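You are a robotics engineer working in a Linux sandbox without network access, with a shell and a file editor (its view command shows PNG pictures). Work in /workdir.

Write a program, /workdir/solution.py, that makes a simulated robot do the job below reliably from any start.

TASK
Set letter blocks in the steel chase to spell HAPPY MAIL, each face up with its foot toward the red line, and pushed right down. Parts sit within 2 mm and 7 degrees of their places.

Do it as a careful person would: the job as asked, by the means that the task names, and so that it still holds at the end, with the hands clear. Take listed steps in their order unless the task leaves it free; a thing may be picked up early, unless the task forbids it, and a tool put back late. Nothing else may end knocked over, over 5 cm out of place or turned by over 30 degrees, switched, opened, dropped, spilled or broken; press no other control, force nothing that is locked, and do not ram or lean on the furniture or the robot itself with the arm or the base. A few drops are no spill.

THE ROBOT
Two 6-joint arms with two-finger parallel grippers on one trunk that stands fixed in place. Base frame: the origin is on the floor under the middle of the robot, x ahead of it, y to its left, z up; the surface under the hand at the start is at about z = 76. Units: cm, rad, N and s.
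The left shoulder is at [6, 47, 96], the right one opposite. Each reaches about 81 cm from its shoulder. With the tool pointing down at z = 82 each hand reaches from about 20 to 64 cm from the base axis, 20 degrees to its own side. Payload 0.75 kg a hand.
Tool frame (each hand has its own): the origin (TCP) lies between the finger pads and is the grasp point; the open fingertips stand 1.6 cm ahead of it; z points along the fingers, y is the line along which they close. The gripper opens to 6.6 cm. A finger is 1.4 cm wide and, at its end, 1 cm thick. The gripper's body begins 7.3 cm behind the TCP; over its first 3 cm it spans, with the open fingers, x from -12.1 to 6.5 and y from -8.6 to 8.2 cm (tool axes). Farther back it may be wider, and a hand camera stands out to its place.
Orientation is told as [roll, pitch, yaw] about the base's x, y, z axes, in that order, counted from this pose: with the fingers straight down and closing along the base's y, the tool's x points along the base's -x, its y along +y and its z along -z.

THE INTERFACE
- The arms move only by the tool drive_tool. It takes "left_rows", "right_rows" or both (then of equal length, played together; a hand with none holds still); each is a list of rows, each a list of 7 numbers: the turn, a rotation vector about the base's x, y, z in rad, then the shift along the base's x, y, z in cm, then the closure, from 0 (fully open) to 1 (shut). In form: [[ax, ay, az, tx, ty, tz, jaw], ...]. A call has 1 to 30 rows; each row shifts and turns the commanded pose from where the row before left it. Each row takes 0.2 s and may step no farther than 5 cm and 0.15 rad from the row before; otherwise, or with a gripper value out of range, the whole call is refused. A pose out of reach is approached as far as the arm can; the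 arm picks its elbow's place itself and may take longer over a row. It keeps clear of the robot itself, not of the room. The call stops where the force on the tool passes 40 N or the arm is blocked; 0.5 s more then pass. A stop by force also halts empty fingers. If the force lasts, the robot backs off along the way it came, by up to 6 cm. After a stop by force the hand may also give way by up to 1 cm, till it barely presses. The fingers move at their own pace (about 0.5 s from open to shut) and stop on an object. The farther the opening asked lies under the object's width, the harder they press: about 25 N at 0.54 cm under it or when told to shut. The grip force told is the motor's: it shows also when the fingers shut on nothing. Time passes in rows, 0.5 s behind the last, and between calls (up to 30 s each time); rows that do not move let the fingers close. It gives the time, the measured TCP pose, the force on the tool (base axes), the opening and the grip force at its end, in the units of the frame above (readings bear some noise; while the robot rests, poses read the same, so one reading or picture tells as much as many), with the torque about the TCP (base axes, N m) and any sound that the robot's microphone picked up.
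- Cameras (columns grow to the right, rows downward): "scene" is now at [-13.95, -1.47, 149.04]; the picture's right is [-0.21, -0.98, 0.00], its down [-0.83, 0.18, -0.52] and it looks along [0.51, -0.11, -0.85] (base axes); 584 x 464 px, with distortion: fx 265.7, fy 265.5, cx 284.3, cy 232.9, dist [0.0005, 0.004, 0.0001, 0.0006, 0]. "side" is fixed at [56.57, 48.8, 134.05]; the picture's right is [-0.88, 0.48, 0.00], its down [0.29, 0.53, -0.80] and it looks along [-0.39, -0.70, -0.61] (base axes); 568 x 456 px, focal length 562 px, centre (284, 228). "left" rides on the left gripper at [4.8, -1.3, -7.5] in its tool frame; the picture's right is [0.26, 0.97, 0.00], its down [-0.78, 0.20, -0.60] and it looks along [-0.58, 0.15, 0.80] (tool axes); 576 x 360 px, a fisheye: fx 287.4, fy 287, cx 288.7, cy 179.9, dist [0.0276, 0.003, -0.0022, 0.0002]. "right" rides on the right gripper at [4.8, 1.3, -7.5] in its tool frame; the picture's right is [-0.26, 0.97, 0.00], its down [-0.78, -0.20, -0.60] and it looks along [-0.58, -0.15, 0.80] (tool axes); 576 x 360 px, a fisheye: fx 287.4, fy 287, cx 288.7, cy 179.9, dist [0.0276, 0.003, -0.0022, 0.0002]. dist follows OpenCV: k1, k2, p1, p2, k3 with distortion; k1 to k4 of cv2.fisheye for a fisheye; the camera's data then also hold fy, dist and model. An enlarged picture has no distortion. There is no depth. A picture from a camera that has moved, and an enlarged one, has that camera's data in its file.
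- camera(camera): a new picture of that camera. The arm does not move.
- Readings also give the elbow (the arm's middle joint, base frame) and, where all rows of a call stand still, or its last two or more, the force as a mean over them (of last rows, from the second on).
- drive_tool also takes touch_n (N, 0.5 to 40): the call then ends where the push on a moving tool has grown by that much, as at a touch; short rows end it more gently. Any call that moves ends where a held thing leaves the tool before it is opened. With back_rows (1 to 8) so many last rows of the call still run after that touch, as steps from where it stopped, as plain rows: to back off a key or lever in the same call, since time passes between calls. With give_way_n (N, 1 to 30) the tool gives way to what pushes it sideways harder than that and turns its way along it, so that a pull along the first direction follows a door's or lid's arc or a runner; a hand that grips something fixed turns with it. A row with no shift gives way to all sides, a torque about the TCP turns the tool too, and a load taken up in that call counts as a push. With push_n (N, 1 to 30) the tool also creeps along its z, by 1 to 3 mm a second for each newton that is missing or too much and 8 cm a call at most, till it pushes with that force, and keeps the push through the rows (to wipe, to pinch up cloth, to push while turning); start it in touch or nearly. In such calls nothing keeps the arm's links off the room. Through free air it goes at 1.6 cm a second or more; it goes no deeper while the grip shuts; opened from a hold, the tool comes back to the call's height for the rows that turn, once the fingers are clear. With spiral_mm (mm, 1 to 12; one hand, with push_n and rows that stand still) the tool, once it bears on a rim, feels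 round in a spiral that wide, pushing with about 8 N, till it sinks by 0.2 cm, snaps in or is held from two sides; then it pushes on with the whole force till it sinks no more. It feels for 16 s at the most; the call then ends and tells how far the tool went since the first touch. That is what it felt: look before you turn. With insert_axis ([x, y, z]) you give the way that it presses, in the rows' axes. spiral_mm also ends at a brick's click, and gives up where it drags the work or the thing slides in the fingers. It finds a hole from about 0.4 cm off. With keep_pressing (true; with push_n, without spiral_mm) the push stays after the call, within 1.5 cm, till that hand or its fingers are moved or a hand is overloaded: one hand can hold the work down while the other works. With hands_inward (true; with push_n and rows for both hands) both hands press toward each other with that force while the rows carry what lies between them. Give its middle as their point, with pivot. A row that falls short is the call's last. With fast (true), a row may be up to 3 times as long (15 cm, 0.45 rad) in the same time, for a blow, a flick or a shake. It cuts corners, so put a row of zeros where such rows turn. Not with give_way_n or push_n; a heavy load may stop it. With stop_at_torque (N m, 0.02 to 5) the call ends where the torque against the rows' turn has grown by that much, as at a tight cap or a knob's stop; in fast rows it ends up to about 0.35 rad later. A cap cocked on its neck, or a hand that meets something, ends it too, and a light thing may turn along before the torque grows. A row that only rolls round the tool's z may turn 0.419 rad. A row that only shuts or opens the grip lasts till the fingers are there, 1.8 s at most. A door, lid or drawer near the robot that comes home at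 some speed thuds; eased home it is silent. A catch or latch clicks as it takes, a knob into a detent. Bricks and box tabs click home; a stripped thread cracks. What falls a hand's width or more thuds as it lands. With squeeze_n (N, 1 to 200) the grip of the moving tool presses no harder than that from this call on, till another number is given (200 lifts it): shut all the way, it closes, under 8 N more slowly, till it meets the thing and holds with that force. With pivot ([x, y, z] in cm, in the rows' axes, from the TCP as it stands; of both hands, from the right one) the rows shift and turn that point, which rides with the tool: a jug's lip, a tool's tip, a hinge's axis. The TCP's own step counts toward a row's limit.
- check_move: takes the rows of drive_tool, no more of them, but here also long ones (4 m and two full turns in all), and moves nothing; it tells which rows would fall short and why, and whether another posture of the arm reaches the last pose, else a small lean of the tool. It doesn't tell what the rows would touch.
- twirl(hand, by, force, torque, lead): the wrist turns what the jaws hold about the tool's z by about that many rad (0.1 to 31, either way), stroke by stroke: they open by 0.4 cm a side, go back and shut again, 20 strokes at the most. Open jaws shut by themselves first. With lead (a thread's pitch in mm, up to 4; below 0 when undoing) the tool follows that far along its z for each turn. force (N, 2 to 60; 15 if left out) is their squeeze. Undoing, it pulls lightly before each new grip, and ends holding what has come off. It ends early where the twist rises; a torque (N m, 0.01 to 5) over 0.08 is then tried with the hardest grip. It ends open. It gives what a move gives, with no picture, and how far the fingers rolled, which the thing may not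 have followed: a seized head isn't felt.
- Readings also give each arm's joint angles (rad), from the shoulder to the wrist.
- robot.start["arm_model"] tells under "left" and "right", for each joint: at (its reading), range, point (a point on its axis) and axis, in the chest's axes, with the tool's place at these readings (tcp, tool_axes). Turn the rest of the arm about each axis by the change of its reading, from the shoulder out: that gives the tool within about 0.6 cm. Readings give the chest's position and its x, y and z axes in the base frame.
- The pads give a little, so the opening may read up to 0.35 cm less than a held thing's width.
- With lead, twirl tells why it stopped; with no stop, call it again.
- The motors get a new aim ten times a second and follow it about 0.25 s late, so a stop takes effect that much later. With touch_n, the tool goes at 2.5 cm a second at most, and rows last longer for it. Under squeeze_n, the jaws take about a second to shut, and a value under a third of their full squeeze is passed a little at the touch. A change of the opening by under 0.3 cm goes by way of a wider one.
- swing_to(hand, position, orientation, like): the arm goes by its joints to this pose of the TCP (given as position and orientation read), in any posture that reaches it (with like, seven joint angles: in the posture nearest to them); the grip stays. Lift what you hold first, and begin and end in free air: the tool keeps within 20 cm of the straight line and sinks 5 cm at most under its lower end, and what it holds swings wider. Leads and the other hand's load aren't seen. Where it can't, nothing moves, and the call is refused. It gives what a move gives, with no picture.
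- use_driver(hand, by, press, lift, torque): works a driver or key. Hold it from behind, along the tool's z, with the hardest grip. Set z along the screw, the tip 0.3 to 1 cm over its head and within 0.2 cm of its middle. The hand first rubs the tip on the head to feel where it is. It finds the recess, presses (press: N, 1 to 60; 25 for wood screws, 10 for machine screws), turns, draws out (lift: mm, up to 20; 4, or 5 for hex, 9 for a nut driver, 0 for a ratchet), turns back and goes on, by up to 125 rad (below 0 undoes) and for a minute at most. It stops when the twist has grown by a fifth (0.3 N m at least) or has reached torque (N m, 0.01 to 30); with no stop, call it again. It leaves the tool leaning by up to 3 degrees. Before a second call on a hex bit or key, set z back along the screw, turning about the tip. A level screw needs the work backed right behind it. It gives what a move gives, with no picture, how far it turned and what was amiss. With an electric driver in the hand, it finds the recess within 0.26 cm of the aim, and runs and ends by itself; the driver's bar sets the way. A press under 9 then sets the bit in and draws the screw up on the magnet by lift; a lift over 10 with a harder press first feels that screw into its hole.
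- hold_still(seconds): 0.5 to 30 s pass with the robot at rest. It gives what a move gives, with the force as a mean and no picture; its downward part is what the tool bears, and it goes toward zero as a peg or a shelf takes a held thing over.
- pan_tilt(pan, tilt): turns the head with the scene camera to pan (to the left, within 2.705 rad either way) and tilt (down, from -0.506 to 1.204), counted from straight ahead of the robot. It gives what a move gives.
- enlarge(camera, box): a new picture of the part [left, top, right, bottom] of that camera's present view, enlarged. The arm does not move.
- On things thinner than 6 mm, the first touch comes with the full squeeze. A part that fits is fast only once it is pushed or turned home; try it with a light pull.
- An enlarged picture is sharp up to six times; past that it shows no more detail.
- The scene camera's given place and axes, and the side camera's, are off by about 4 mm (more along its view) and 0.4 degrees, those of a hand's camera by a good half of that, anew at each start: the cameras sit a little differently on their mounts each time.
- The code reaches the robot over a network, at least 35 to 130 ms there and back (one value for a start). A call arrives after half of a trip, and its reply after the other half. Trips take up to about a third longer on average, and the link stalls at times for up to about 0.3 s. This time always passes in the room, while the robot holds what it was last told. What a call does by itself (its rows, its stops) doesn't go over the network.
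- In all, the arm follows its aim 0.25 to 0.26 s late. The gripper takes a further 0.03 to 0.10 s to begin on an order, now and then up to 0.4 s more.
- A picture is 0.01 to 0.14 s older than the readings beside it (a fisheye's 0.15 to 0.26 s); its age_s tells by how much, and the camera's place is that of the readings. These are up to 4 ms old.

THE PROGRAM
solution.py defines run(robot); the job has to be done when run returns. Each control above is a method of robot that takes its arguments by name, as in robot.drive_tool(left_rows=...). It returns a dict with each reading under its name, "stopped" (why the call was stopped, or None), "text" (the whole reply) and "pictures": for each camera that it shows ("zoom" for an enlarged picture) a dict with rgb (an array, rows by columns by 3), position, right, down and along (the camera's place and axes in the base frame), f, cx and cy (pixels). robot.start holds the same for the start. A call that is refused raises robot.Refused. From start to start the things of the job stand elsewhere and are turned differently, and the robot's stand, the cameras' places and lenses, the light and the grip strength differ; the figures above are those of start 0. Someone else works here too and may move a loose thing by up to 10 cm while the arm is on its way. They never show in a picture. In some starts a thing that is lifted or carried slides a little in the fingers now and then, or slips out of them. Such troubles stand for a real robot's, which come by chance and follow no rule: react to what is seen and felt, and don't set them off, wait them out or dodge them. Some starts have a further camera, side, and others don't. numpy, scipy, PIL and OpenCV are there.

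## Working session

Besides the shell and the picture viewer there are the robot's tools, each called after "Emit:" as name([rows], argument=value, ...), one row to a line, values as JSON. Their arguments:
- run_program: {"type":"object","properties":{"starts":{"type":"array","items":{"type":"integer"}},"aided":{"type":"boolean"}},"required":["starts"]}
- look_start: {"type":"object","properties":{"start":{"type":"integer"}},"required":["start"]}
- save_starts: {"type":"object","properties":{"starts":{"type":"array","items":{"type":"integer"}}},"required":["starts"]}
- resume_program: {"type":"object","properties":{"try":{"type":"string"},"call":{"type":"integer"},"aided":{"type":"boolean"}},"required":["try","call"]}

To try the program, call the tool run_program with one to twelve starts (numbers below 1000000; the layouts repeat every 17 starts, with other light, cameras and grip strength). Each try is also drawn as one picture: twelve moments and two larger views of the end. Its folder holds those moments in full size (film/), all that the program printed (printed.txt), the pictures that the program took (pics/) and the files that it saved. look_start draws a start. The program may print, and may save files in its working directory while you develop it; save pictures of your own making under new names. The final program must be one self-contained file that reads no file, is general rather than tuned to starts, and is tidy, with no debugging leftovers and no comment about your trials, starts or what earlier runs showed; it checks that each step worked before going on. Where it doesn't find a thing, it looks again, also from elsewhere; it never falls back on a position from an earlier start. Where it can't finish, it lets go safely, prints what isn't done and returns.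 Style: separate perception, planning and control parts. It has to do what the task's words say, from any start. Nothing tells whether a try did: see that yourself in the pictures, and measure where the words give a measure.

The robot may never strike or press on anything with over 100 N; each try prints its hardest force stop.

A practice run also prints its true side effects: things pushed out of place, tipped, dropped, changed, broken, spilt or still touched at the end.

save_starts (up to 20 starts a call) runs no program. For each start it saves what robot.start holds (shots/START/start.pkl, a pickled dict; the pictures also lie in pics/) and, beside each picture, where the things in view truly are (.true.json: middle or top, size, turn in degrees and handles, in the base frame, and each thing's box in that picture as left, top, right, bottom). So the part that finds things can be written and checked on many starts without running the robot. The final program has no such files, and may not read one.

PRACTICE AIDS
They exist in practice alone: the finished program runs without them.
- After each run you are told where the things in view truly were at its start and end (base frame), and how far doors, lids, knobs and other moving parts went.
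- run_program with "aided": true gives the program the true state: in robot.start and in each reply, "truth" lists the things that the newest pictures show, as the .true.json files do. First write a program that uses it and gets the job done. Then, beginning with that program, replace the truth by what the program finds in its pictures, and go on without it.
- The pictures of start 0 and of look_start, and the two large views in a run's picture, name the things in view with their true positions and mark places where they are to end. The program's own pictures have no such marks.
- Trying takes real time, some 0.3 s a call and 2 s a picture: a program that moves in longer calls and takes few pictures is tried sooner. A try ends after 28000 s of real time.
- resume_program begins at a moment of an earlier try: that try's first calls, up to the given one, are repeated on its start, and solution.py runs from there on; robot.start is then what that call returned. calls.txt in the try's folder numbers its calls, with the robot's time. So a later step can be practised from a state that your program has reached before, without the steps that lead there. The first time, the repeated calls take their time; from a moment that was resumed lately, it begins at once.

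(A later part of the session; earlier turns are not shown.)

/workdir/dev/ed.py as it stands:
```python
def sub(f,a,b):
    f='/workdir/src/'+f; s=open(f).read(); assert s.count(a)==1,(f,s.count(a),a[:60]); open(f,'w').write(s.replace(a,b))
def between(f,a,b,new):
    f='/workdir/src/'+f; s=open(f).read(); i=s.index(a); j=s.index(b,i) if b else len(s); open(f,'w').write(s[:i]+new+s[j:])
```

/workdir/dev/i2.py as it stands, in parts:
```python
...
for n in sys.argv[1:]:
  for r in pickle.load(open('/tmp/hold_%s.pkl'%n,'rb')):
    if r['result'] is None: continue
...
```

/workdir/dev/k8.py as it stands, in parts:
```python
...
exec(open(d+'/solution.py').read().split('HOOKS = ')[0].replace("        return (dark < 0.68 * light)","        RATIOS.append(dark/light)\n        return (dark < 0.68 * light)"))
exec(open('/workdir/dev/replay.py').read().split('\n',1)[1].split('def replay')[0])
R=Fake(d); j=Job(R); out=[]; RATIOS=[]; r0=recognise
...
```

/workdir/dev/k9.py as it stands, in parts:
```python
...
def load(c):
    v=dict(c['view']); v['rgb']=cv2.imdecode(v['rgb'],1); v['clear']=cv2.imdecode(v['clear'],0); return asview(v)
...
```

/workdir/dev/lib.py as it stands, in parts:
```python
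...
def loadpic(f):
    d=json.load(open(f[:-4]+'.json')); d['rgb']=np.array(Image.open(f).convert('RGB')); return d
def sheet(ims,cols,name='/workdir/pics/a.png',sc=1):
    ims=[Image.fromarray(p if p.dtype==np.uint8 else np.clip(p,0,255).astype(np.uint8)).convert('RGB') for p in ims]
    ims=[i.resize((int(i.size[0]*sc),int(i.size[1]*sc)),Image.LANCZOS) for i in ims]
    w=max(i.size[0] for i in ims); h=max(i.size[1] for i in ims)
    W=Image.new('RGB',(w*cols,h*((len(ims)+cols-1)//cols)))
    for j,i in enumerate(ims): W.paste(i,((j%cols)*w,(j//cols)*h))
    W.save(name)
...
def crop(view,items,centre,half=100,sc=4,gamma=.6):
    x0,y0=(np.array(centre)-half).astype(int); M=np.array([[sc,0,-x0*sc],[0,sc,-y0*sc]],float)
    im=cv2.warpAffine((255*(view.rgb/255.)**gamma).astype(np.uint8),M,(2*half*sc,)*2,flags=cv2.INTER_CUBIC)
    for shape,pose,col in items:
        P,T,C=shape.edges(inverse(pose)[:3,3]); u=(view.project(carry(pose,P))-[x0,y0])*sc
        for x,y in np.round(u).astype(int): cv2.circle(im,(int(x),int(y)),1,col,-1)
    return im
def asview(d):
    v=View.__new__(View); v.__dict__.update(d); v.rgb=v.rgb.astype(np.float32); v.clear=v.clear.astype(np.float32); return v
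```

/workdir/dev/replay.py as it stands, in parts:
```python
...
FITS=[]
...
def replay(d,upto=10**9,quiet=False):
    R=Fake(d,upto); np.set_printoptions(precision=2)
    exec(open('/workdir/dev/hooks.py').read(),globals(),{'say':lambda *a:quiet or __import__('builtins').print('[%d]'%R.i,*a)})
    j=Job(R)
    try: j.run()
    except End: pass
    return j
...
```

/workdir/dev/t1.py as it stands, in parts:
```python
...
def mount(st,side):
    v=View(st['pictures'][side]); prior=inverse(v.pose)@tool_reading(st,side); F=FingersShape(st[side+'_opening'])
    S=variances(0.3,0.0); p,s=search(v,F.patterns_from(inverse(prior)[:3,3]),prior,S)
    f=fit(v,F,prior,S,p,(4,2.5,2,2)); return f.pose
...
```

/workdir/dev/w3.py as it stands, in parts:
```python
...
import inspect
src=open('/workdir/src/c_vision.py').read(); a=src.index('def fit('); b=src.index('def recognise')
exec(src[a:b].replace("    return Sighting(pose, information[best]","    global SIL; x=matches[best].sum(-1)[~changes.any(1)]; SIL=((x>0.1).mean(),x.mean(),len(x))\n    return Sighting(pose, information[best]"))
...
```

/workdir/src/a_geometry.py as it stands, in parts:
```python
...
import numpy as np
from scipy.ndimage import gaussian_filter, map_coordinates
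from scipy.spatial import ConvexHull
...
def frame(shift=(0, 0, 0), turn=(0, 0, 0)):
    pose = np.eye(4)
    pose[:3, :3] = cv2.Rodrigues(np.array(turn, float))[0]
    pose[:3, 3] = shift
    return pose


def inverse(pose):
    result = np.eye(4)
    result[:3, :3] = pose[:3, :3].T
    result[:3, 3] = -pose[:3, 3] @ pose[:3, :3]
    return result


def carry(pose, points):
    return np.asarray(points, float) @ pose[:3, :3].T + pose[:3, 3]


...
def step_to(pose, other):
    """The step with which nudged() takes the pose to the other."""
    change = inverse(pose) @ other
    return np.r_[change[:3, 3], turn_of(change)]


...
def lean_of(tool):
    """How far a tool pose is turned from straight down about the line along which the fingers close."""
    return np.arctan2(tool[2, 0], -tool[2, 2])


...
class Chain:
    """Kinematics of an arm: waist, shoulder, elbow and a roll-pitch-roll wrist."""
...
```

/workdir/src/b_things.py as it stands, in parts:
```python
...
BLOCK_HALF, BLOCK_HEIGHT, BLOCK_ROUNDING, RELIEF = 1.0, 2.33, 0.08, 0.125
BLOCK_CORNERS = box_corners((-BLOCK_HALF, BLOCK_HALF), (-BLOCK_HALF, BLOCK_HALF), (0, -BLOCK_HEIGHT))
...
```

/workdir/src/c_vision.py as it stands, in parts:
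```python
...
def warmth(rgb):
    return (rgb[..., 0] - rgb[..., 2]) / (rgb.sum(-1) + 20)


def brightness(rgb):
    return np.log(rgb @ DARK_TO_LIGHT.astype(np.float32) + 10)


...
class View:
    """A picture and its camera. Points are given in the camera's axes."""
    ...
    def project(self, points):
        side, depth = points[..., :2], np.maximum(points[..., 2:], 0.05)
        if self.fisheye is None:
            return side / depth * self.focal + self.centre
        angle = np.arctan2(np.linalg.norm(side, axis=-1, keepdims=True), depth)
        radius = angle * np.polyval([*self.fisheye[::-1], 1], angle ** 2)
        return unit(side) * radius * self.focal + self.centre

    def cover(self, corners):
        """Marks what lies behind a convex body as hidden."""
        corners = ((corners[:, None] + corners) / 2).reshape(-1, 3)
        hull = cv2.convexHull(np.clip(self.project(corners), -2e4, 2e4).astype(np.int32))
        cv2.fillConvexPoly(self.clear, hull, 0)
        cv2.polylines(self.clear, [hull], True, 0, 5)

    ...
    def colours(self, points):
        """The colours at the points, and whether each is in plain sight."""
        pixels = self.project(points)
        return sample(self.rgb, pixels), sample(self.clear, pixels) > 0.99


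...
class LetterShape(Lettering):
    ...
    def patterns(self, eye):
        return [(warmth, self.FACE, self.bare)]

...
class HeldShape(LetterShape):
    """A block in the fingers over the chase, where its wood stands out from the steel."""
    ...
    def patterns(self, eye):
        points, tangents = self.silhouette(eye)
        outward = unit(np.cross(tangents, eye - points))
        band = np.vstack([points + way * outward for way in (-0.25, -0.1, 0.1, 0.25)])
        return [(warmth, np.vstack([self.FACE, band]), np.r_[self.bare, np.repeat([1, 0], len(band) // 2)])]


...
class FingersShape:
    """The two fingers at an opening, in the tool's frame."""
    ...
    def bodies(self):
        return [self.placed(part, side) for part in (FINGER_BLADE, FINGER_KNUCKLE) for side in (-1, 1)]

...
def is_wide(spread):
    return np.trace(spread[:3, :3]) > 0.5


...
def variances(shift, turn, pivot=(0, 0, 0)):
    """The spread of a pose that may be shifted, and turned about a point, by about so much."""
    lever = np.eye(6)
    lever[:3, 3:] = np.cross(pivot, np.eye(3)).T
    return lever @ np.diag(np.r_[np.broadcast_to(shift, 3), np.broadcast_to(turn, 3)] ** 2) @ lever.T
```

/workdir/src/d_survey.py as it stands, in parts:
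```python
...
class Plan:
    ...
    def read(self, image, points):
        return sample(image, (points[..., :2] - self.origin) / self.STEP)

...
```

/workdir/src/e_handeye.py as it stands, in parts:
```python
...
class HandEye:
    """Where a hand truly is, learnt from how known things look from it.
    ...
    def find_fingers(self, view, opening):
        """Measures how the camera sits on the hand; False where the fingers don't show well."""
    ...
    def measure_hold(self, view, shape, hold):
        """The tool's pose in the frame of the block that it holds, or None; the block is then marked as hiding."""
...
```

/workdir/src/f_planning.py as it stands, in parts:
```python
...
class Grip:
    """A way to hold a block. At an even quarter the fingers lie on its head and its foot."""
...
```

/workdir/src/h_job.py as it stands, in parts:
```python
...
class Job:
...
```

View /workdir/pics/a.png

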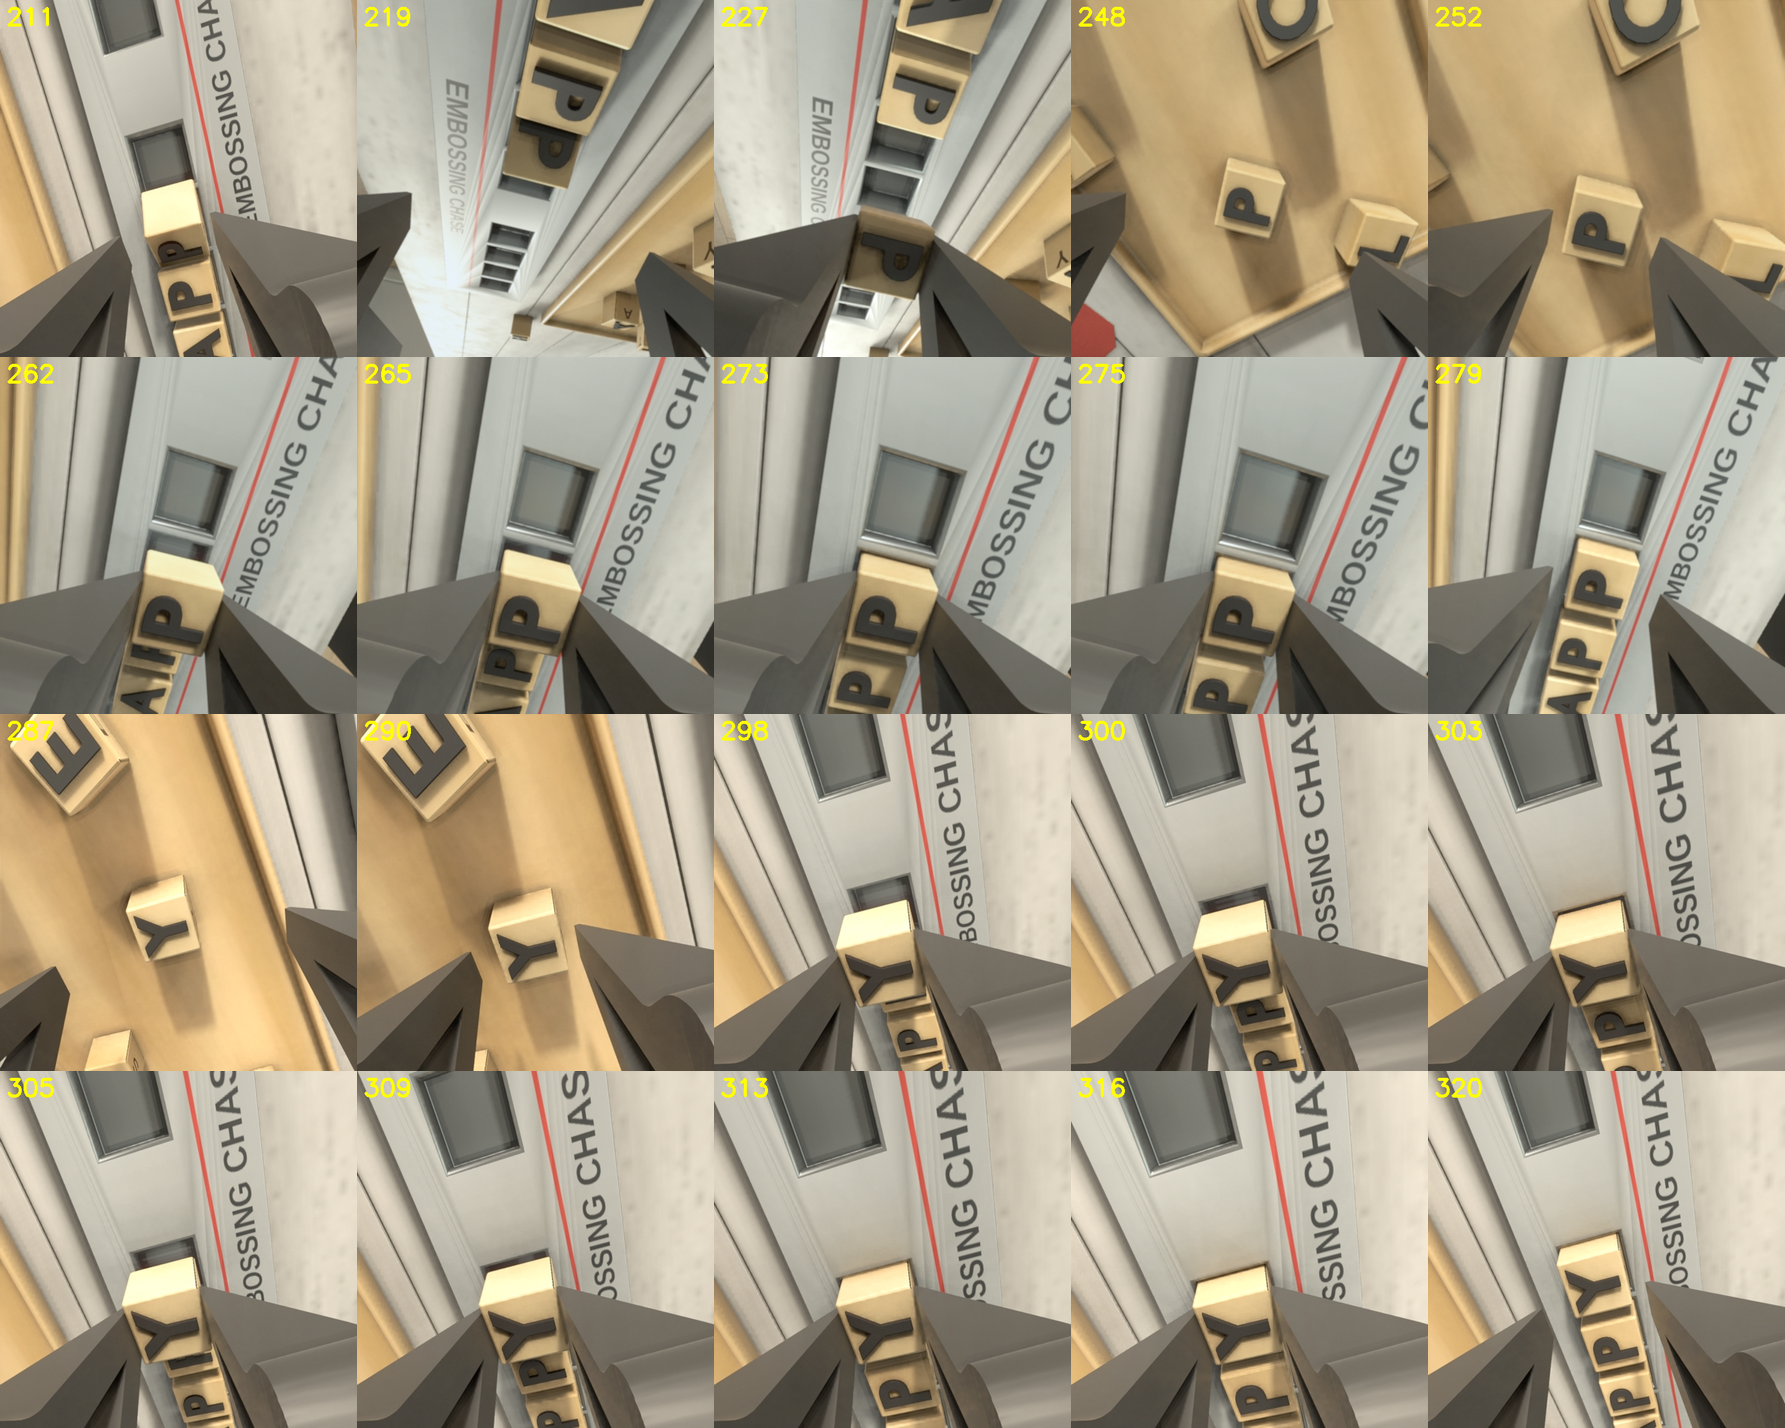

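```bash
cd /workdir; export OMP_NUM_THREADS=1 OPENBLAS_NUM_THREADS=1; cat > dev/m1.py <<'E'
exec(open('/workdir/dev/lib.py').read())
d='/workdir/runs/034_start346/pics/'
S=pickle.load(open('/workdir/shots/6/start.pkl','rb'))
def eye_for(side):
    st=dict(S); st['pictures']={side:loadpic(d+'000_%s.png'%side)}
    e=HandEye(Chain(S,side),S,side); assert e.find_fingers(View(st['pictures'][side]),6.59); return e
def look(e,n):
    v=View(loadpic(d+'%03d_zoom.png'%n)); v.read=v.pose
    for body in FingersShape(2.0).bodies(): v.cover(carry(e.mount,body))
    return v
mm=lambda s:np.r_[s[:3]*10,np.degrees(s[3:])]
if __name__=='__main__':
    e=eye_for('right'); _rec=recognise; _fit=fit; ims=[]
    def fit(*a):
        r=_fit(*a); global LAST; LAST=r; return r
    _search=search
    def search(*a):
        r=_search(*a); global M; M=r; return r
    def recognise(view,shape,prior,spread):
        r=_rec(view,shape,prior,spread); print('   match %.2f sup %.2f like %.2f'%(M[1],LAST.support,LAST.likeness),'search',mm(step_to(prior,M[0])).round(1),'fit',mm(step_to(prior,LAST.pose)).round(1)); return r
    hold=Grip(2,0).hold
    for n in [165,168,172,174,176,180,182,185,194,197,199,204,206]:
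        v=look(e,n); tool=v.read@e.told_mount; print(n,'tool lean %.1f'%np.degrees(lean_of(tool)))
        c=v.clear.copy(); h=e.measure_hold(v,HeldShape('P'),hold); v.clear=c
        if h is not None: hold=h
        print('   hold lean %.1f'%np.degrees(lean_of(hold)))
        P=e.mount@inverse(hold); ims.append(crop(v,[(HeldShape('P'),P,(0,255,0))],v.project(P[:3,3])-[0,30],half=110,sc=2,gamma=1))
    sheet(ims[:8],4)
E
python3 dev/m1.py | cut -c1-170 | head -60
```

```text
165 tool lean 3.1
   match 0.82 sup 0.84 like 0.45 search [ 0.4  0.1 -3.6 -1.8  0.1  1.1] fit [ 0.8  0.  -3.3  0.1  1.5 -0.2]
   hold lean 1.5
168 tool lean 4.2
   match 0.83 sup 0.86 like 0.46 search [-0.2  0.1  0.3 -0.6 -1.5 -0.2] fit [ 0.  -0.   0.   0.1  0.1 -0.1]
   hold lean 1.6
172 tool lean 4.3
   match 0.84 sup 0.87 like 0.48 search [-0.2  0.2  0.4 -0.9 -1.5 -0.4] fit [-0.1 -0.  -0.1  0.1 -0.   0. ]
   hold lean 1.6
174 tool lean 4.1
   match 0.86 sup 0.82 like 0.45 search [-0.5  0.2 -0.3 -1.  -0.7 -1.2] fit [ 0.   0.   0.  -0.1 -0.2 -0.1]
   hold lean 1.4
176 tool lean 4.2
   match 0.85 sup 0.83 like 0.45 search [-0.1  0.1 -0.8  0.1 20.2  0.2] fit [ 0.1 -0.1  0.3  0.2 -0.  -0. ]
   hold lean 1.3
180 tool lean 23.4
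   match 0.81 sup 0.93 like 0.43 search [ 0.   0.1 -1.7  0.9 19.7  0.7] fit [ 0.2 -0.1  0.3  0.   0.2  0.1]
   hold lean 1.5
182 tool lean 23.2
   match 0.79 sup 0.63 like 0.22 search [-0.1  0.1 -1.2  0.1 19.8  0.1] fit [-0.5  0.2 -1.5 -0.7  9.   0.9]
   hold lean 10.6
185 tool lean 24.8
   match 0.82 sup 0.60 like 0.26 search [-0.5  0.4 -2.3  0.8 10.4  0.1] fit [-0.9  0.7 -3.6 -0.7 11.9 -0.3]
   hold lean 22.4
194 tool lean 24.4
   match 0.82 sup 0.56 like 0.24 search [ 0.1  0.5 -1.6 -0.2 -2.4  0.6] fit [-0.   0.1 -0.2 -0.3 -0.3  0.2]
   hold lean 22.1
197 tool lean 24.1
   match 0.83 sup 0.57 like 0.27 search [-0.1  0.1 -0.2  0.8 -0.1 -0. ] fit [-0.   0.  -0.2 -0.1  0.7  0. ]
   hold lean 22.8
199 tool lean 25.0
   match 0.81 sup 0.59 like 0.28 search [ 0.2  0.8 -2.6 -0.  -2.2  0.2] fit [ 0.  -0.   0.1 -0.1 -0.5 -0. ]
   hold lean 22.3
204 tool lean 25.1
   match 0.88 sup 0.60 like 0.26 search [ 0.1  0.6 -2.3  0.3 -2.8 -0.1] fit [ 0.   0.  -0.1  0.  -0.1 -0.1]
   hold lean 22.2
206 tool lean 24.9
   match 0.87 sup 0.62 like 0.24 search [ 0.1  0.4 -0.9  0.7 -1.9  0.5] fit [-0.   0.   0.1 -0.1  0.   0.1]
   hold lean 22.3
```

View /workdir/pics/a.png

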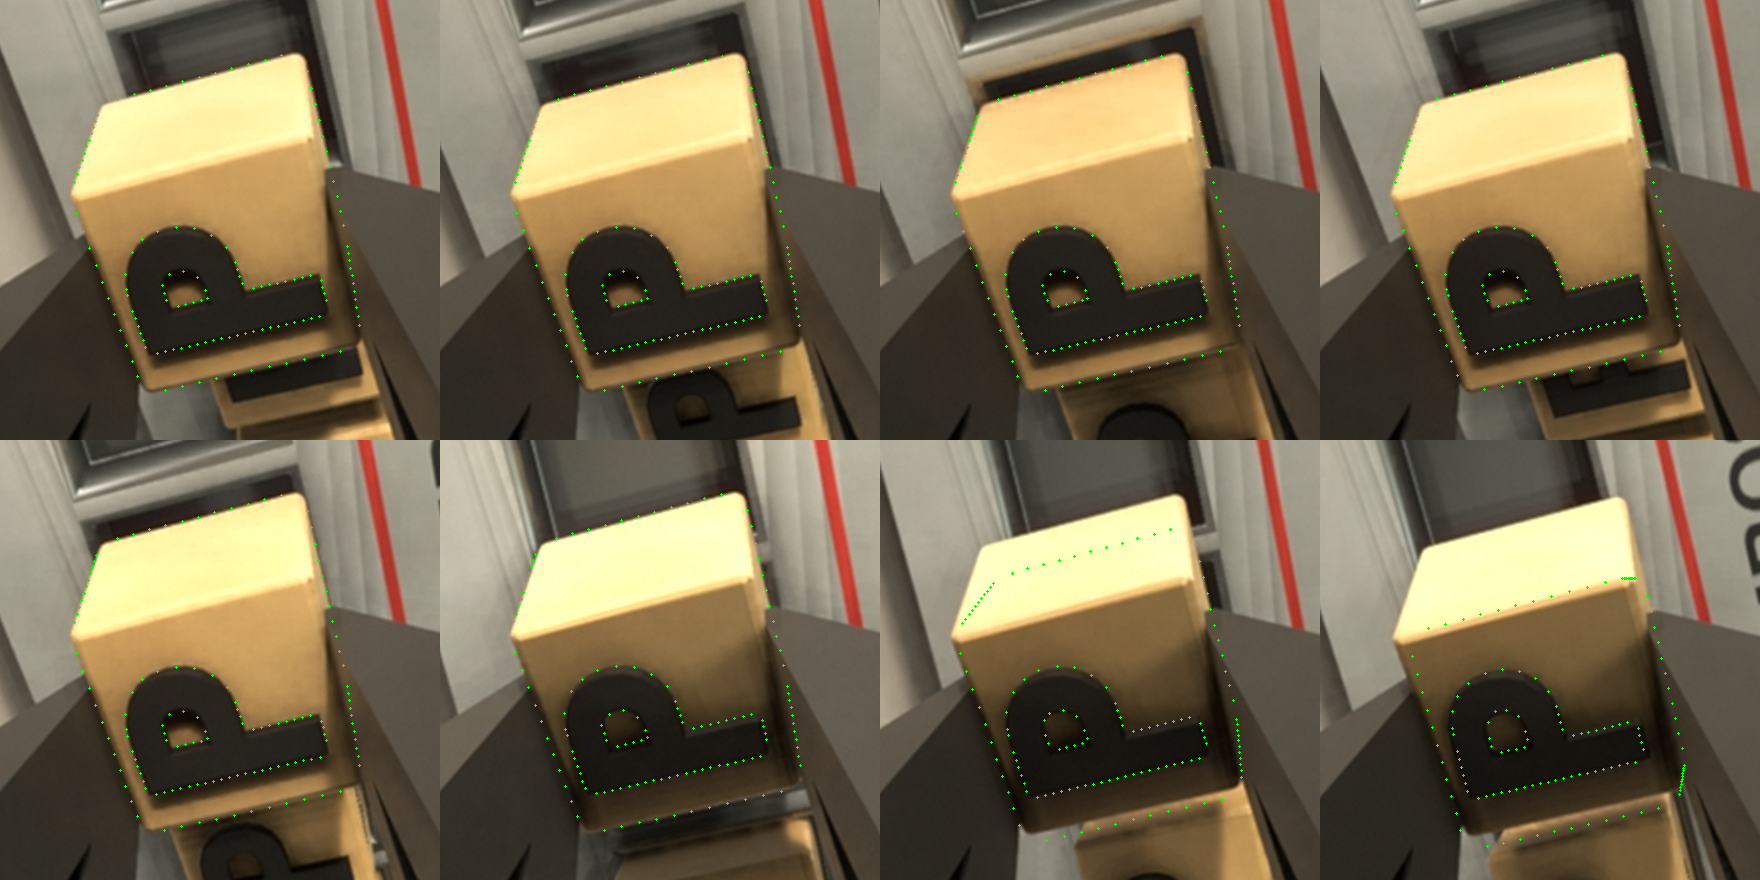

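```bash
cd /workdir; export OMP_NUM_THREADS=1 OPENBLAS_NUM_THREADS=1; cat > dev/m2.py <<'E'
# collects the hold pictures of logged runs, replayed with the code that made them
src=open('/workdir/dev/replay.py').read().replace("open('/workdir/dev/lib.py').read()","open('/workdir/dev/lib.py').read().replace('/workdir/src/','/workdir/keep/src032/')")
exec(src); del FITS
OUT=[]; _mh=HandEye.measure_hold; _ch=Job.check_hold; cur={}
def ch(j,a): cur['letter']=a.block.letter; cur['i']=j.robot.i; return _ch(j,a)
def mh(e,v,shape,hold):
    d=dict(v.__dict__); d['rgb']=cv2.imencode('.png',v.rgb.astype(np.uint8))[1]; d['clear']=cv2.imencode('.png',v.clear.astype(np.uint8))[1]
    r=_mh(e,v,shape,hold); OUT.append(dict(view=d,letter=cur['letter'],height=shape.shown_height,hold=hold,mount=e.mount,ref=r,tag='%s[%d]'%(sys.argv[1][-3:],cur['i']))); return r
Job.check_hold=ch; HandEye.measure_hold=mh
replay(sys.argv[1],quiet=True,upto=400); pickle.dump(OUT,open('/tmp/hold_%s.pkl'%sys.argv[1][-3:],'wb')); print(sys.argv[1],len(OUT))
E
time (printf '%s\n' 323 325 327 328 329 330 332 334 | xargs -P2 -I{} timeout 250 python3 dev/m2.py runs/032_start{} 2>&1 | tail -12 | cut -c1-150)
```

```text
Still running in the background as job /tmp/bash_jobs.1000/bad39ad04d59 (pid 9403).
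```

```bash
cd /workdir; J=/tmp/bash_jobs.1000/bad39ad04d59; cat $J/stdout $J/stderr | tail -15; cat $J/rc 2>/dev/null; ls -la /tmp/hold_*.pkl; pgrep -af m2.py; cmp solution.py keep/solution_034.py && echo "solution.py = plain 034 build"
```

```text
Looking again: I is not where it was
Looking again: I is not where it was
Looking again: I is not where it was
runs/032_start323 44
runs/032_start327 55
runs/032_start328 54
runs/032_start329 51
runs/032_start330 57
runs/032_start332 43
runs/032_start334 45
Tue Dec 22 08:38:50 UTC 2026

real	9m42.355s
user	18m12.862s
sys	0m58.162s
0
-rw-r--r-- 1 agent agent 67733147 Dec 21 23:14 /tmp/hold_021_start19.pkl
-rw-r--r-- 1 agent agent 83668737 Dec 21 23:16 /tmp/hold_021_start39.pkl
-rw-r--r-- 1 agent agent 17553544 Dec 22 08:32 /tmp/hold_323.pkl
-rw-r--r-- 1 agent agent 20758540 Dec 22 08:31 /tmp/hold_325.pkl
-rw-r--r-- 1 agent agent 21366107 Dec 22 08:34 /tmp/hold_327.pkl
-rw-r--r-- 1 agent agent 23345849 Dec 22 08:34 /tmp/hold_328.pkl
-rw-r--r-- 1 agent agent 20082706 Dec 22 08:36 /tmp/hold_329.pkl
-rw-r--r-- 1 agent agent 22916488 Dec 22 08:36 /tmp/hold_330.pkl
-rw-r--r-- 1 agent agent 17307560 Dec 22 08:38 /tmp/hold_332.pkl
-rw-r--r-- 1 agent agent 18912703 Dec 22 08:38 /tmp/hold_334.pkl
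solution.py = plain 034 build
```

```bash
cd /workdir; export OMP_NUM_THREADS=1 OPENBLAS_NUM_THREADS=1; cat > dev/m3.py <<'E'
exec(open('/workdir/dev/m1.py').read().split("if __name__")[0])
def load(c):
    v=dict(c['view']); v['rgb']=cv2.imdecode(v['rgb'],1); v['clear']=cv2.imdecode(v['clear'],0); return asview(v)
def glare(v,P,level):
    m=np.zeros(v.clear.shape,np.uint8); px=v.project(carry(P,BLOCK_CORNERS-RELIEF*Z*(BLOCK_CORNERS[:,2:]==0)))
    cv2.fillConvexPoly(m,cv2.convexHull(px.astype(np.int32)),1); cv2.fillConvexPoly(m,cv2.convexHull(px[BLOCK_CORNERS[:,2]==0].astype(np.int32)),0)
    m=(m>0)&(v.clear>0)
    if m.sum()<300: return
    g=level/np.median(v.rgb[m][:,2]); w=cv2.GaussianBlur(m.astype(np.float32),(0,0),1.5)[...,None]
    v.rgb=np.minimum(v.rgb*(1+(g-1)*w),255).astype(np.float32)
def spread_of(hold,slide,swing):
    order=slice(None) if abs(hold[1,1])>0.7 else [1,0,2]
    return variances(np.array([slide,0.06,slide])[order],np.array([0.025,swing,0.025])[order],-0.6*Z)
def levels(v,shape,mount,hold,ref):
    out=[]
    for slide,swing in ((.2,.02),(.2,.1),(.5,.35),(.9,.6)):
        if len(out)>=2 and max(o[3] for o in out)>.8: out.append((9,9,0,0,0)); continue
        prior=mount@inverse(hold); sp=spread_of(hold,slide,swing)
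        guess,match=search(v,shape.patterns(inverse(prior)[:3,3]),prior,sp,4000 if is_wide(sp) else 900)
        s=fit(v,shape,prior,sp,guess,shape.SLACK); e=step_to(ref,s.pose)
        out.append((np.linalg.norm(e[:3]),np.degrees(np.linalg.norm(e[3:])),match,s.support,s.likeness))
    return out
def cases():
    for f in sorted(glob.glob('/tmp/hold_3??.pkl')):
        for c in pickle.load(open(f,'rb'))[::3]:
            if c['ref'] is not None: yield c,lambda c=c:load(c)
    e=eye_for('right'); hold=e.measure_hold(look(e,165),HeldShape('P'),Grip(2,0).hold)
    for n in [165,168,172,174,176,180,182,185,194,197,199,204,206]:
        yield dict(letter='P',height=np.inf,hold=hold,ref=hold,mount=e.mount,tag='346[%d]'%n),lambda n=n:look(e,n)
if __name__=='__main__':
    part=int(sys.argv[1]); rng=np.random.default_rng(part); R=[]
    for i,(c,get) in enumerate(cases()):
        if i%2!=part: continue
        shape=HeldShape(c['letter'],c['height']); ref=c['mount']@inverse(c['ref'])
        for kind in ('plain','glare','glare+slide','swing','glare+swing'):
            v=get(); hold=c['hold']
            if 'glare' in kind and not c['tag'].startswith('346'): glare(v,ref,rng.uniform(150,220))
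            if 'slide' in kind or 'swing' in kind:
                axis=Y if abs(hold[1,1])>.7 else X; sh=rng.normal(size=3)*.2*(1-axis)
                sw=rng.choice([-1,1])*rng.uniform(.08,.45) if 'swing' in kind else 0
                hold=frame(sh-.6*Z,sw*axis)@frame(.6*Z)@c['ref']
            R.append((c['tag'],c['letter'],kind,levels(v,shape,c['mount'],hold,ref)))
    pickle.dump(R,open('/tmp/m3_%d.pkl'%part,'wb'))
E
cat > dev/m4.py <<'E'
import pickle,numpy as np,collections
np.set_printoptions(precision=2,suppress=True,linewidth=220)
R=pickle.load(open('/tmp/m3_0.pkl','rb'))+pickle.load(open('/tmp/m3_1.pkl','rb'))
ok=lambda l:l[2]+l[3]>1.3
def old(L): return next((l for l in L[1:] if ok(l)),None)
def new(t,first=2):
    def f(L):
        best=None
        for i,l in enumerate(L):
            if ok(l) and (best is None or l[4]>best[4]): best=l
            if i+1>=first and best and best[3]>t: break
        return best
    return f
for name,f in [('old',old),('both,0',new(0)),('both,.7',new(.7)),('both,.75',new(.75)),('both,.8',new(.8)),('lazy.75',new(.75,1)),('lazy.8',new(.8,1))]:
    C=collections.defaultdict(lambda:[0,0,0])
    for tag,letter,kind,L in R:
        r=f(L); c=C[kind]; c[0]+=1; c[1]+=r is not None and (r[0]>.1 or r[1]>3); c[2]+=r is None
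    print('%-9s'%name,*['%s n%d wrong %d none %d |'%(k,*v) for k,v in C.items()])
f=new(.75)
for tag,letter,kind,L in R:
    r=f(L)
    if r is None or r[0]>.1 or r[1]>3: print(tag,letter,kind,*np.array(L))
E
(timeout 540 python3 dev/m3.py 0 > /tmp/o0.txt 2>&1 &); time timeout 540 python3 dev/m3.py 1 2>&1 | tail -5; while pgrep -f m3.py >/dev/null; do sleep 2; done; tail -3 /tmp/o0.txt; python3 dev/m4.py | cut -c1-220 | head -40
```

```text
old       plain n148 wrong 2 none 0 | glare n148 wrong 17 none 1 | glare+slide n148 wrong 14 none 2 | swing n148 wrong 6 none 0 | glare+swing n148 wrong 41 none 0 |
both,0    plain n148 wrong 0 none 0 | glare n148 wrong 5 none 0 | glare+slide n148 wrong 7 none 0 | swing n148 wrong 6 none 0 | glare+swing n148 wrong 41 none 0 |
both,.7   plain n148 wrong 0 none 0 | glare n148 wrong 5 none 0 | glare+slide n148 wrong 7 none 0 | swing n148 wrong 5 none 0 | glare+swing n148 wrong 36 none 0 |
both,.75  plain n148 wrong 0 none 0 | glare n148 wrong 5 none 0 | glare+slide n148 wrong 7 none 0 | swing n148 wrong 4 none 0 | glare+swing n148 wrong 36 none 0 |
both,.8   plain n148 wrong 0 none 0 | glare n148 wrong 5 none 0 | glare+slide n148 wrong 7 none 0 | swing n148 wrong 4 none 0 | glare+swing n148 wrong 36 none 0 |
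lazy.75   plain n148 wrong 0 none 0 | glare n148 wrong 4 none 0 | glare+slide n148 wrong 6 none 0 | swing n148 wrong 8 none 0 | glare+swing n148 wrong 42 none 0 |
lazy.8    plain n148 wrong 0 none 0 | glare n148 wrong 4 none 0 | glare+slide n148 wrong 6 none 0 | swing n148 wrong 5 none 0 | glare+swing n148 wrong 39 none 0 |
323[127] P glare [0.1  1.04 0.77 0.77 0.31] [ 0.08 14.92  0.91  0.74  0.32] [ 0.08 14.93  0.91  0.74  0.33] [ 0.08 14.95  0.9   0.73  0.32]
323[377] L glare+swing [0.1  5.22 0.83 0.8  0.34] [0.14 1.54 0.84 0.93 0.36] [9. 9. 0. 0. 0.] [9. 9. 0. 0. 0.]
325[115] P glare+swing [ 0.14 22.12  0.72  0.51  0.25] [ 0.13 26.51  0.82  0.48  0.25] [ 0.55 29.71  0.84  0.61  0.27] [ 0.52 31.39  0.84  0.58  0.25]
325[183] Y glare+swing [ 0.19 20.2   0.69  0.54  0.25] [ 0.12 31.04  0.72  0.61  0.25] [ 0.2  45.33  0.72  0.72  0.36] [ 0.2  45.48  0.72  0.72  0.37]
325[309] I glare+slide [0.12 0.8  0.77 0.97 0.45] [0.13 1.25 0.82 0.97 0.44] [9. 9. 0. 0. 0.] [9. 9. 0. 0. 0.]
327[96] A glare+swing [0.1  8.66 0.6  0.52 0.17] [0.13 1.37 0.74 0.88 0.36] [9. 9. 0. 0. 0.] [9. 9. 0. 0. 0.]
327[147] P glare+slide [0.11 0.31 0.74 0.87 0.36] [0.11 0.34 0.72 0.87 0.35] [9. 9. 0. 0. 0.] [9. 9. 0. 0. 0.]
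327[336] I glare+slide [0.14 0.74 0.84 0.95 0.32] [0.14 1.03 0.86 0.97 0.32] [9. 9. 0. 0. 0.] [9. 9. 0. 0. 0.]
328[299] A glare+swing [ 0.18 21.99  0.89  0.55  0.28] [ 0.18 21.93  0.89  0.56  0.29] [ 0.19 21.92  0.89  0.55  0.28] [ 0.18 21.92  0.89  0.55  0.29]
329[98] A glare+swing [0.19 4.12 0.73 0.7  0.29] [0.13 1.07 0.74 0.84 0.36] [9. 9. 0. 0. 0.] [9. 9. 0. 0. 0.]
329[160] P glare+swing [ 0.4  22.42  0.81  0.63  0.27] [ 0.25 23.18  0.82  0.67  0.28] [ 0.44 22.43  0.82  0.63  0.27] [ 0.26 23.1   0.81  0.66  0.27]
330[85] A glare+swing [ 0.14 21.58  0.86  0.46  0.22] [ 0.08 21.05  0.86  0.49  0.21] [ 0.73 41.42  0.85  0.55  0.23] [ 0.05 24.38  0.85  0.53  0.2 ]
330[103] A glare [0.12 1.18 0.71 0.84 0.34] [0.12 1.41 0.77 0.82 0.34] [9. 9. 0. 0. 0.] [9. 9. 0. 0. 0.]
330[103] A glare+swing [ 0.08 18.89  0.62  0.41  0.14] [0.11 1.31 0.69 0.85 0.33] [9. 9. 0. 0. 0.] [9. 9. 0. 0. 0.]
330[356] I glare+slide [0.12 0.8  0.87 0.95 0.34] [0.13 1.08 0.87 0.95 0.34] [9. 9. 0. 0. 0.] [9. 9. 0. 0. 0.]
332[108] P glare+swing [ 0.05 19.93  0.91  0.62  0.26] [ 0.06 16.62  0.92  0.68  0.3 ] [ 0.12 13.84  0.9   0.69  0.31] [ 0.12 13.89  0.9   0.68  0.32]
332[179] Y glare+swing [ 0.08 21.13  0.73  0.53  0.21] [0.17 6.81 0.73 0.68 0.31] [ 0.23 32.12  0.73  0.52  0.21] [ 0.64 42.28  0.74  0.49  0.2 ]
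332[295] I glare+swing [ 0.03 24.29  0.78  0.73  0.29] [ 0.03 25.53  0.79  0.92  0.42] [9. 9. 0. 0. 0.] [9. 9. 0. 0. 0.]
332[347] L glare+swing [ 0.05 12.88  0.75  0.66  0.26] [ 0.07 22.15  0.81  0.61  0.24] [ 0.3  18.87  0.83  0.62  0.22] [ 0.39 24.69  0.82  0.81  0.29]
334[80] A glare+swing [ 0.24 22.3   0.54  0.22  0.08] [0.11 1.31 0.69 0.86 0.44] [9. 9. 0. 0. 0.] [9. 9. 0. 0. 0.]
334[118] P glare+swing [ 0.06 15.87  0.8   0.48  0.21] [ 0.31 16.45  0.87  0.55  0.22] [ 0.55 22.52  0.89  0.54  0.23] [ 0.5  22.64  0.89  0.73  0.31]
334[162] P glare+swing [ 0.15 19.62  0.56  0.46  0.22] [0.11 1.14 0.7  0.9  0.46] [9. 9. 0. 0. 0.] [9. 9. 0. 0. 0.]
334[288] I glare+swing [ 0.1  16.48  0.88  0.84  0.34] [ 0.04 15.08  0.89  0.82  0.37] [9. 9. 0. 0. 0.] [9. 9. 0. 0. 0.]
334[336] L glare+swing [ 0.07 11.74  0.62  0.58  0.26] [0.07 7.78 0.85 0.79 0.42] [0.09 7.9  0.85 0.79 0.43] [0.09 7.9  0.86 0.77 0.42]
346[180] P swing [ 0.47 21.62  0.87  0.58  0.24] [ 0.11 18.74  0.86  0.52  0.19] [ 0.53 21.42  0.88  0.55  0.26] [ 0.54 21.2   0.88  0.57  0.26]
346[185] P glare+swing [ 0.19 11.48  0.75  0.63  0.24] [ 0.47 20.99  0.82  0.6   0.26] [ 0.49 20.96  0.83  0.61  0.27] [ 0.5  20.86  0.83  0.62  0.27]
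346[197] P swing [ 0.15 11.22  0.75  0.34  0.14] [ 0.45 21.62  0.84  0.58  0.26] [ 0.49 21.46  0.83  0.56  0.27] [ 0.51 21.43  0.83  0.58  0.27]
323[134] P glare+swing [ 0.1  21.94  0.92  0.64  0.27] [ 0.08 14.04  0.92  0.73  0.32] [ 0.12 13.73  0.91  0.72  0.32] [ 0.12 13.62  0.91  0.72  0.32]
325[140] P glare+swing [0.11 8.16 0.91 0.65 0.28] [ 0.06 13.37  0.92  0.73  0.35] [ 0.05 13.4   0.92  0.73  0.35] [ 0.06 13.39  0.92  0.74  0.35]
325[173] Y glare+swing [ 0.26 12.16  0.7   0.71  0.3 ] [0.17 6.33 0.77 0.7  0.34] [ 0.48 28.15  0.78  0.55  0.23] [ 0.15 28.25  0.77  0.68  0.25]
325[280] I glare+swing [ 0.2  14.95  0.95  0.64  0.3 ] [0.21 6.89 0.95 0.75 0.4 ] [0.2  7.29 0.95 0.82 0.42] [9. 9. 0. 0. 0.]
327[87] A glare+swing [ 0.07 11.42  0.81  0.49  0.21] [ 0.04 21.04  0.85  0.48  0.23] [ 0.64 40.97  0.83  0.51  0.23] [ 0.05 34.81  0.83  0.55  0.22]
327[121] P glare+swing [ 0.28 23.48  0.88  0.73  0.26] [ 0.27 23.26  0.88  0.71  0.25] [ 0.26 22.95  0.87  0.73  0.26] [ 0.85 24.11  0.98  0.12  0.14]
real	2m24.983s
user	2m21.765s
sys	0m1.878s
```

```bash
cd /workdir; export OMP_NUM_THREADS=1 OPENBLAS_NUM_THREADS=1; python3 - <<'E'
exec(open('/workdir/dev/m1.py').read().split("if __name__")[0])
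e=eye_for('right'); hold=e.measure_hold(look(e,165),HeldShape('P'),Grip(2,0).hold); P=e.mount@inverse(hold)
for n in (165,176,180,185,204):
    v=look(e,n); s=np.sign(inverse(P)[0,3])
    pts=np.array([(s,0,-.5),(s,0,-2),(s*.8,-.7,-.12),(0,.5,0)]); c=v.colours(carry(P,pts))[0]; print(n,c.round().astype(int).tolist(),warmth(c),'steel',v.rgb[100,330],warmth(v.rgb[100,330]).round(3))
# how much of the pictures is clipped, over recent runs
for r in sorted(glob.glob('/workdir/runs/03[24]_*')):
    F=sorted(glob.glob(r+'/pics/*_zoom.png'))[8:100:6]; A=[np.array(Image.open(f).convert('RGB'))[::3,::3].astype(np.float32) for f in F]
    A=np.concatenate([a.reshape(-1,3) for a in A]); c=A[A[:,0]>248]
    print(r[-3:],'max',A.max(0),'clipped %.3f'%(len(c)/len(A)),np.percentile(warmth(c),[5,25,50,75]) if len(c)>50 else '')
E
```

```text
165 [[255, 243, 166], [255, 247, 174], [205, 161, 97], [33, 28, 21]] [0.13  0.117 0.223 0.115] steel [171. 167. 150.] 0.041
176 [[255, 248, 164], [254, 246, 166], [215, 170, 102], [34, 29, 22]] [0.132 0.128 0.223 0.109] steel [184. 179. 160.] 0.044
180 [[255, 254, 181], [255, 255, 192], [145, 116, 73], [25, 21, 17]] [0.104 0.088 0.204 0.096] steel [205. 198. 179.] 0.043
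185 [[255, 255, 190], [255, 255, 191], [125, 99, 61], [22, 18, 14]] [0.09  0.089 0.209 0.105] steel [150. 146. 132.] 0.04
204 [[255, 244, 169], [255, 245, 174], [123, 97, 61], [20, 16, 12]] [0.125 0.116 0.207 0.105] steel [180. 176. 159.] 0.039
323 max [231. 228. 230.] clipped 0.000 
324 max [207. 209. 202.] clipped 0.000 
325 max [240. 228. 188.] clipped 0.000 
326 max [255. 255. 255.] clipped 0.024 [0.043 0.057 0.066 0.071]
327 max [243. 241. 226.] clipped 0.000 
328 max [255. 255. 255.] clipped 0.001 [-0.001  0.163  0.168  0.174]
329 max [229. 248. 255.] clipped 0.000 
330 max [252. 250. 248.] clipped 0.000 
331 max [255. 255. 255.] clipped 0.000 
332 max [248. 236. 234.] clipped 0.000 
333 max [255. 255. 255.] clipped 0.000 [0.    0.    0.004 0.016]
334 max [255. 255. 248.] clipped 0.000 [0.012 0.033 0.186 0.214]
335 max [255. 255. 255.] clipped 0.000 [0.002 0.124 0.143 0.157]
336 max [255. 255. 241.] clipped 0.000 [0.021 0.03  0.035 0.037]
337 max [255. 255. 254.] clipped 0.000 
338 max [255. 251. 238.] clipped 0.000 [0.135 0.16  0.172 0.186]
339 max [255. 255. 255.] clipped 0.000 
340 max [255. 250. 230.] clipped 0.019 [0.038 0.046 0.102 0.159]
341 max [241. 236. 223.] clipped 0.000 
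342 max [255. 255. 255.] clipped 0.001 [0.    0.101 0.128 0.14 ]
343 max [223. 229. 228.] clipped 0.000 
344 max [255. 255. 247.] clipped 0.000 
345 max [255. 255. 255.] clipped 0.002 [0.    0.122 0.14  0.154]
346 max [255. 255. 255.] clipped 0.011 [0.042 0.112 0.153 0.189]
```

```bash
cd /workdir; export OMP_NUM_THREADS=1 OPENBLAS_NUM_THREADS=1; python3 - <<'E'
exec(open('dev/ed.py').read())
sub('a_geometry.py','import gaussian_filter, map_coordinates','import gaussian_filter')
sub('c_vision.py','''def brightness(rgb):''','''def warmth_in_glare(rgb):
    """The warmth, made up for where the red is overexposed."""
    return np.where(rgb[..., 0] > 250, np.minimum(2 * warmth(rgb), 0.22), warmth(rgb))


def brightness(rgb):''')
sub('c_vision.py','''        return [(warmth, np.vstack([self.FACE, band]), np.r_[self.bare, np.repeat([1, 0], len(band) // 2)])]''',
'''        return [(warmth_in_glare, np.vstack([self.FACE, band]), np.r_[self.bare, np.repeat([1, 0], len(band) // 2)])]''')
E
sed -i 's/r\[0\]>.1 or/r[0]>.16 or/g' dev/m4.py; echo before; python3 dev/m4.py | head -7 | cut -c1-220
(timeout 540 python3 dev/m3.py 0 > /tmp/o0.txt 2>&1 &); timeout 540 python3 dev/m3.py 1 2>&1 | tail -5; while pgrep -f m3.py >/dev/null; do sleep 2; done; tail -3 /tmp/o0.txt; echo after; python3 dev/m4.py | cut -c1-220 | head -34
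```

```text
before
old       plain n148 wrong 2 none 0 | glare n148 wrong 15 none 1 | glare+slide n148 wrong 8 none 2 | swing n148 wrong 6 none 0 | glare+swing n148 wrong 34 none 0 |
both,0    plain n148 wrong 0 none 0 | glare n148 wrong 2 none 0 | glare+slide n148 wrong 1 none 0 | swing n148 wrong 6 none 0 | glare+swing n148 wrong 34 none 0 |
both,.7   plain n148 wrong 0 none 0 | glare n148 wrong 2 none 0 | glare+slide n148 wrong 1 none 0 | swing n148 wrong 5 none 0 | glare+swing n148 wrong 29 none 0 |
both,.75  plain n148 wrong 0 none 0 | glare n148 wrong 2 none 0 | glare+slide n148 wrong 1 none 0 | swing n148 wrong 4 none 0 | glare+swing n148 wrong 29 none 0 |
both,.8   plain n148 wrong 0 none 0 | glare n148 wrong 2 none 0 | glare+slide n148 wrong 1 none 0 | swing n148 wrong 4 none 0 | glare+swing n148 wrong 29 none 0 |
lazy.75   plain n148 wrong 0 none 0 | glare n148 wrong 0 none 0 | glare+slide n148 wrong 1 none 0 | swing n148 wrong 8 none 0 | glare+swing n148 wrong 35 none 0 |
lazy.8    plain n148 wrong 0 none 0 | glare n148 wrong 1 none 0 | glare+slide n148 wrong 1 none 0 | swing n148 wrong 5 none 0 | glare+swing n148 wrong 32 none 0 |
after
old       plain n148 wrong 0 none 0 | glare n148 wrong 4 none 0 | glare+slide n148 wrong 2 none 0 | swing n148 wrong 3 none 0 | glare+swing n148 wrong 21 none 0 |
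both,0    plain n148 wrong 0 none 0 | glare n148 wrong 1 none 0 | glare+slide n148 wrong 1 none 0 | swing n148 wrong 3 none 0 | glare+swing n148 wrong 21 none 0 |
both,.7   plain n148 wrong 0 none 0 | glare n148 wrong 1 none 0 | glare+slide n148 wrong 1 none 0 | swing n148 wrong 1 none 0 | glare+swing n148 wrong 17 none 0 |
both,.75  plain n148 wrong 0 none 0 | glare n148 wrong 1 none 0 | glare+slide n148 wrong 1 none 0 | swing n148 wrong 0 none 0 | glare+swing n148 wrong 15 none 0 |
both,.8   plain n148 wrong 0 none 0 | glare n148 wrong 1 none 0 | glare+slide n148 wrong 2 none 0 | swing n148 wrong 0 none 0 | glare+swing n148 wrong 13 none 0 |
lazy.75   plain n148 wrong 0 none 0 | glare n148 wrong 1 none 0 | glare+slide n148 wrong 1 none 0 | swing n148 wrong 4 none 0 | glare+swing n148 wrong 20 none 0 |
lazy.8    plain n148 wrong 0 none 0 | glare n148 wrong 1 none 0 | glare+slide n148 wrong 2 none 0 | swing n148 wrong 1 none 0 | glare+swing n148 wrong 16 none 0 |
325[115] P glare+swing [ 0.14 22.08  0.71  0.51  0.26] [ 0.12 33.06  0.82  0.58  0.3 ] [ 0.55 29.67  0.82  0.6   0.27] [ 0.56 29.61  0.83  0.61  0.27]
325[183] Y glare+swing [ 0.29 20.14  0.69  0.57  0.25] [ 0.11 17.41  0.72  0.56  0.25] [ 0.56 31.55  0.72  0.53  0.24] [ 0.21 45.52  0.73  0.69  0.36]
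328[299] A glare+swing [ 0.18 21.98  0.89  0.55  0.28] [ 0.19 21.94  0.89  0.56  0.29] [ 0.18 21.92  0.89  0.56  0.29] [ 0.19 21.93  0.89  0.55  0.29]
330[85] A glare+swing [ 0.09 21.69  0.73  0.46  0.22] [ 0.07 21.06  0.73  0.49  0.22] [ 0.91 44.72  0.73  0.6   0.24] [ 0.11 55.26  0.73  0.64  0.27]
332[108] P glare+swing [ 0.05 19.83  0.88  0.61  0.25] [ 0.08 15.18  0.88  0.71  0.3 ] [ 0.13 13.82  0.88  0.69  0.31] [ 0.13 13.85  0.88  0.69  0.32]
332[295] I glare+swing [ 0.22 21.04  0.68  0.64  0.26] [0.04 6.35 0.82 0.75 0.31] [0.08 0.86 0.82 0.92 0.39] [9. 9. 0. 0. 0.]
332[347] L glare+swing [ 0.05 12.86  0.75  0.66  0.26] [ 0.12 17.95  0.76  0.68  0.26] [ 0.13 17.93  0.77  0.68  0.26] [ 0.14 17.91  0.76  0.69  0.26]
334[288] I glare+swing [ 0.09 16.59  0.89  0.83  0.35] [ 0.11 15.86  0.9   0.81  0.34] [9. 9. 0. 0. 0.] [9. 9. 0. 0. 0.]
334[336] L glare [0.08 1.11 0.83 0.75 0.33] [0.08 7.91 0.86 0.79 0.43] [0.08 7.93 0.86 0.79 0.44] [0.08 7.9  0.86 0.79 0.43]
334[336] L glare+swing [ 0.07 11.8   0.7   0.57  0.26] [0.07 7.81 0.82 0.79 0.42] [0.08 7.87 0.82 0.79 0.42] [0.09 7.91 0.82 0.79 0.43]
325[84] A glare+swing [ 0.02 21.3   0.78  0.44  0.2 ] [ 0.03 25.79  0.79  0.42  0.2 ] [ 0.16 60.08  0.81  0.59  0.3 ] [ 0.15 60.35  0.81  0.59  0.3 ]
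325[140] P glare+swing [0.1  8.2  0.9  0.66 0.28] [ 0.06 13.37  0.91  0.73  0.35] [ 0.05 13.44  0.91  0.72  0.35] [ 0.04 13.51  0.91  0.73  0.35]
328[309] A glare+swing [ 0.07 20.9   0.82  0.48  0.21] [0.09 8.87 0.83 0.51 0.25] [ 0.1  29.94  0.84  0.56  0.27] [ 0.31 28.59  0.83  0.54  0.26]
330[95] A glare+swing [ 0.05 21.8   0.77  0.49  0.21] [ 0.02 21.55  0.78  0.5   0.21] [ 0.7  42.51  0.76  0.55  0.22] [ 1.76 55.25  0.76  0.7   0.37]
330[349] I glare+swing [ 0.14 24.9   0.77  0.76  0.28] [ 0.15 26.28  0.79  0.58  0.21] [ 0.23 21.35  0.81  0.79  0.33] [0.09 0.82 0.82 0.93 0.35]
332[117] P glare+slide [0.07 0.9  0.84 0.74 0.28] [ 0.06 13.94  0.88  0.71  0.31] [ 0.08 13.92  0.9   0.71  0.31] [ 0.09 13.86  0.89  0.71  0.31]
332[117] P glare+swing [ 0.06 20.07  0.87  0.68  0.26] [ 0.06 13.96  0.88  0.72  0.31] [ 0.08 13.87  0.87  0.71  0.31] [ 0.08 13.86  0.87  0.71  0.31]
```

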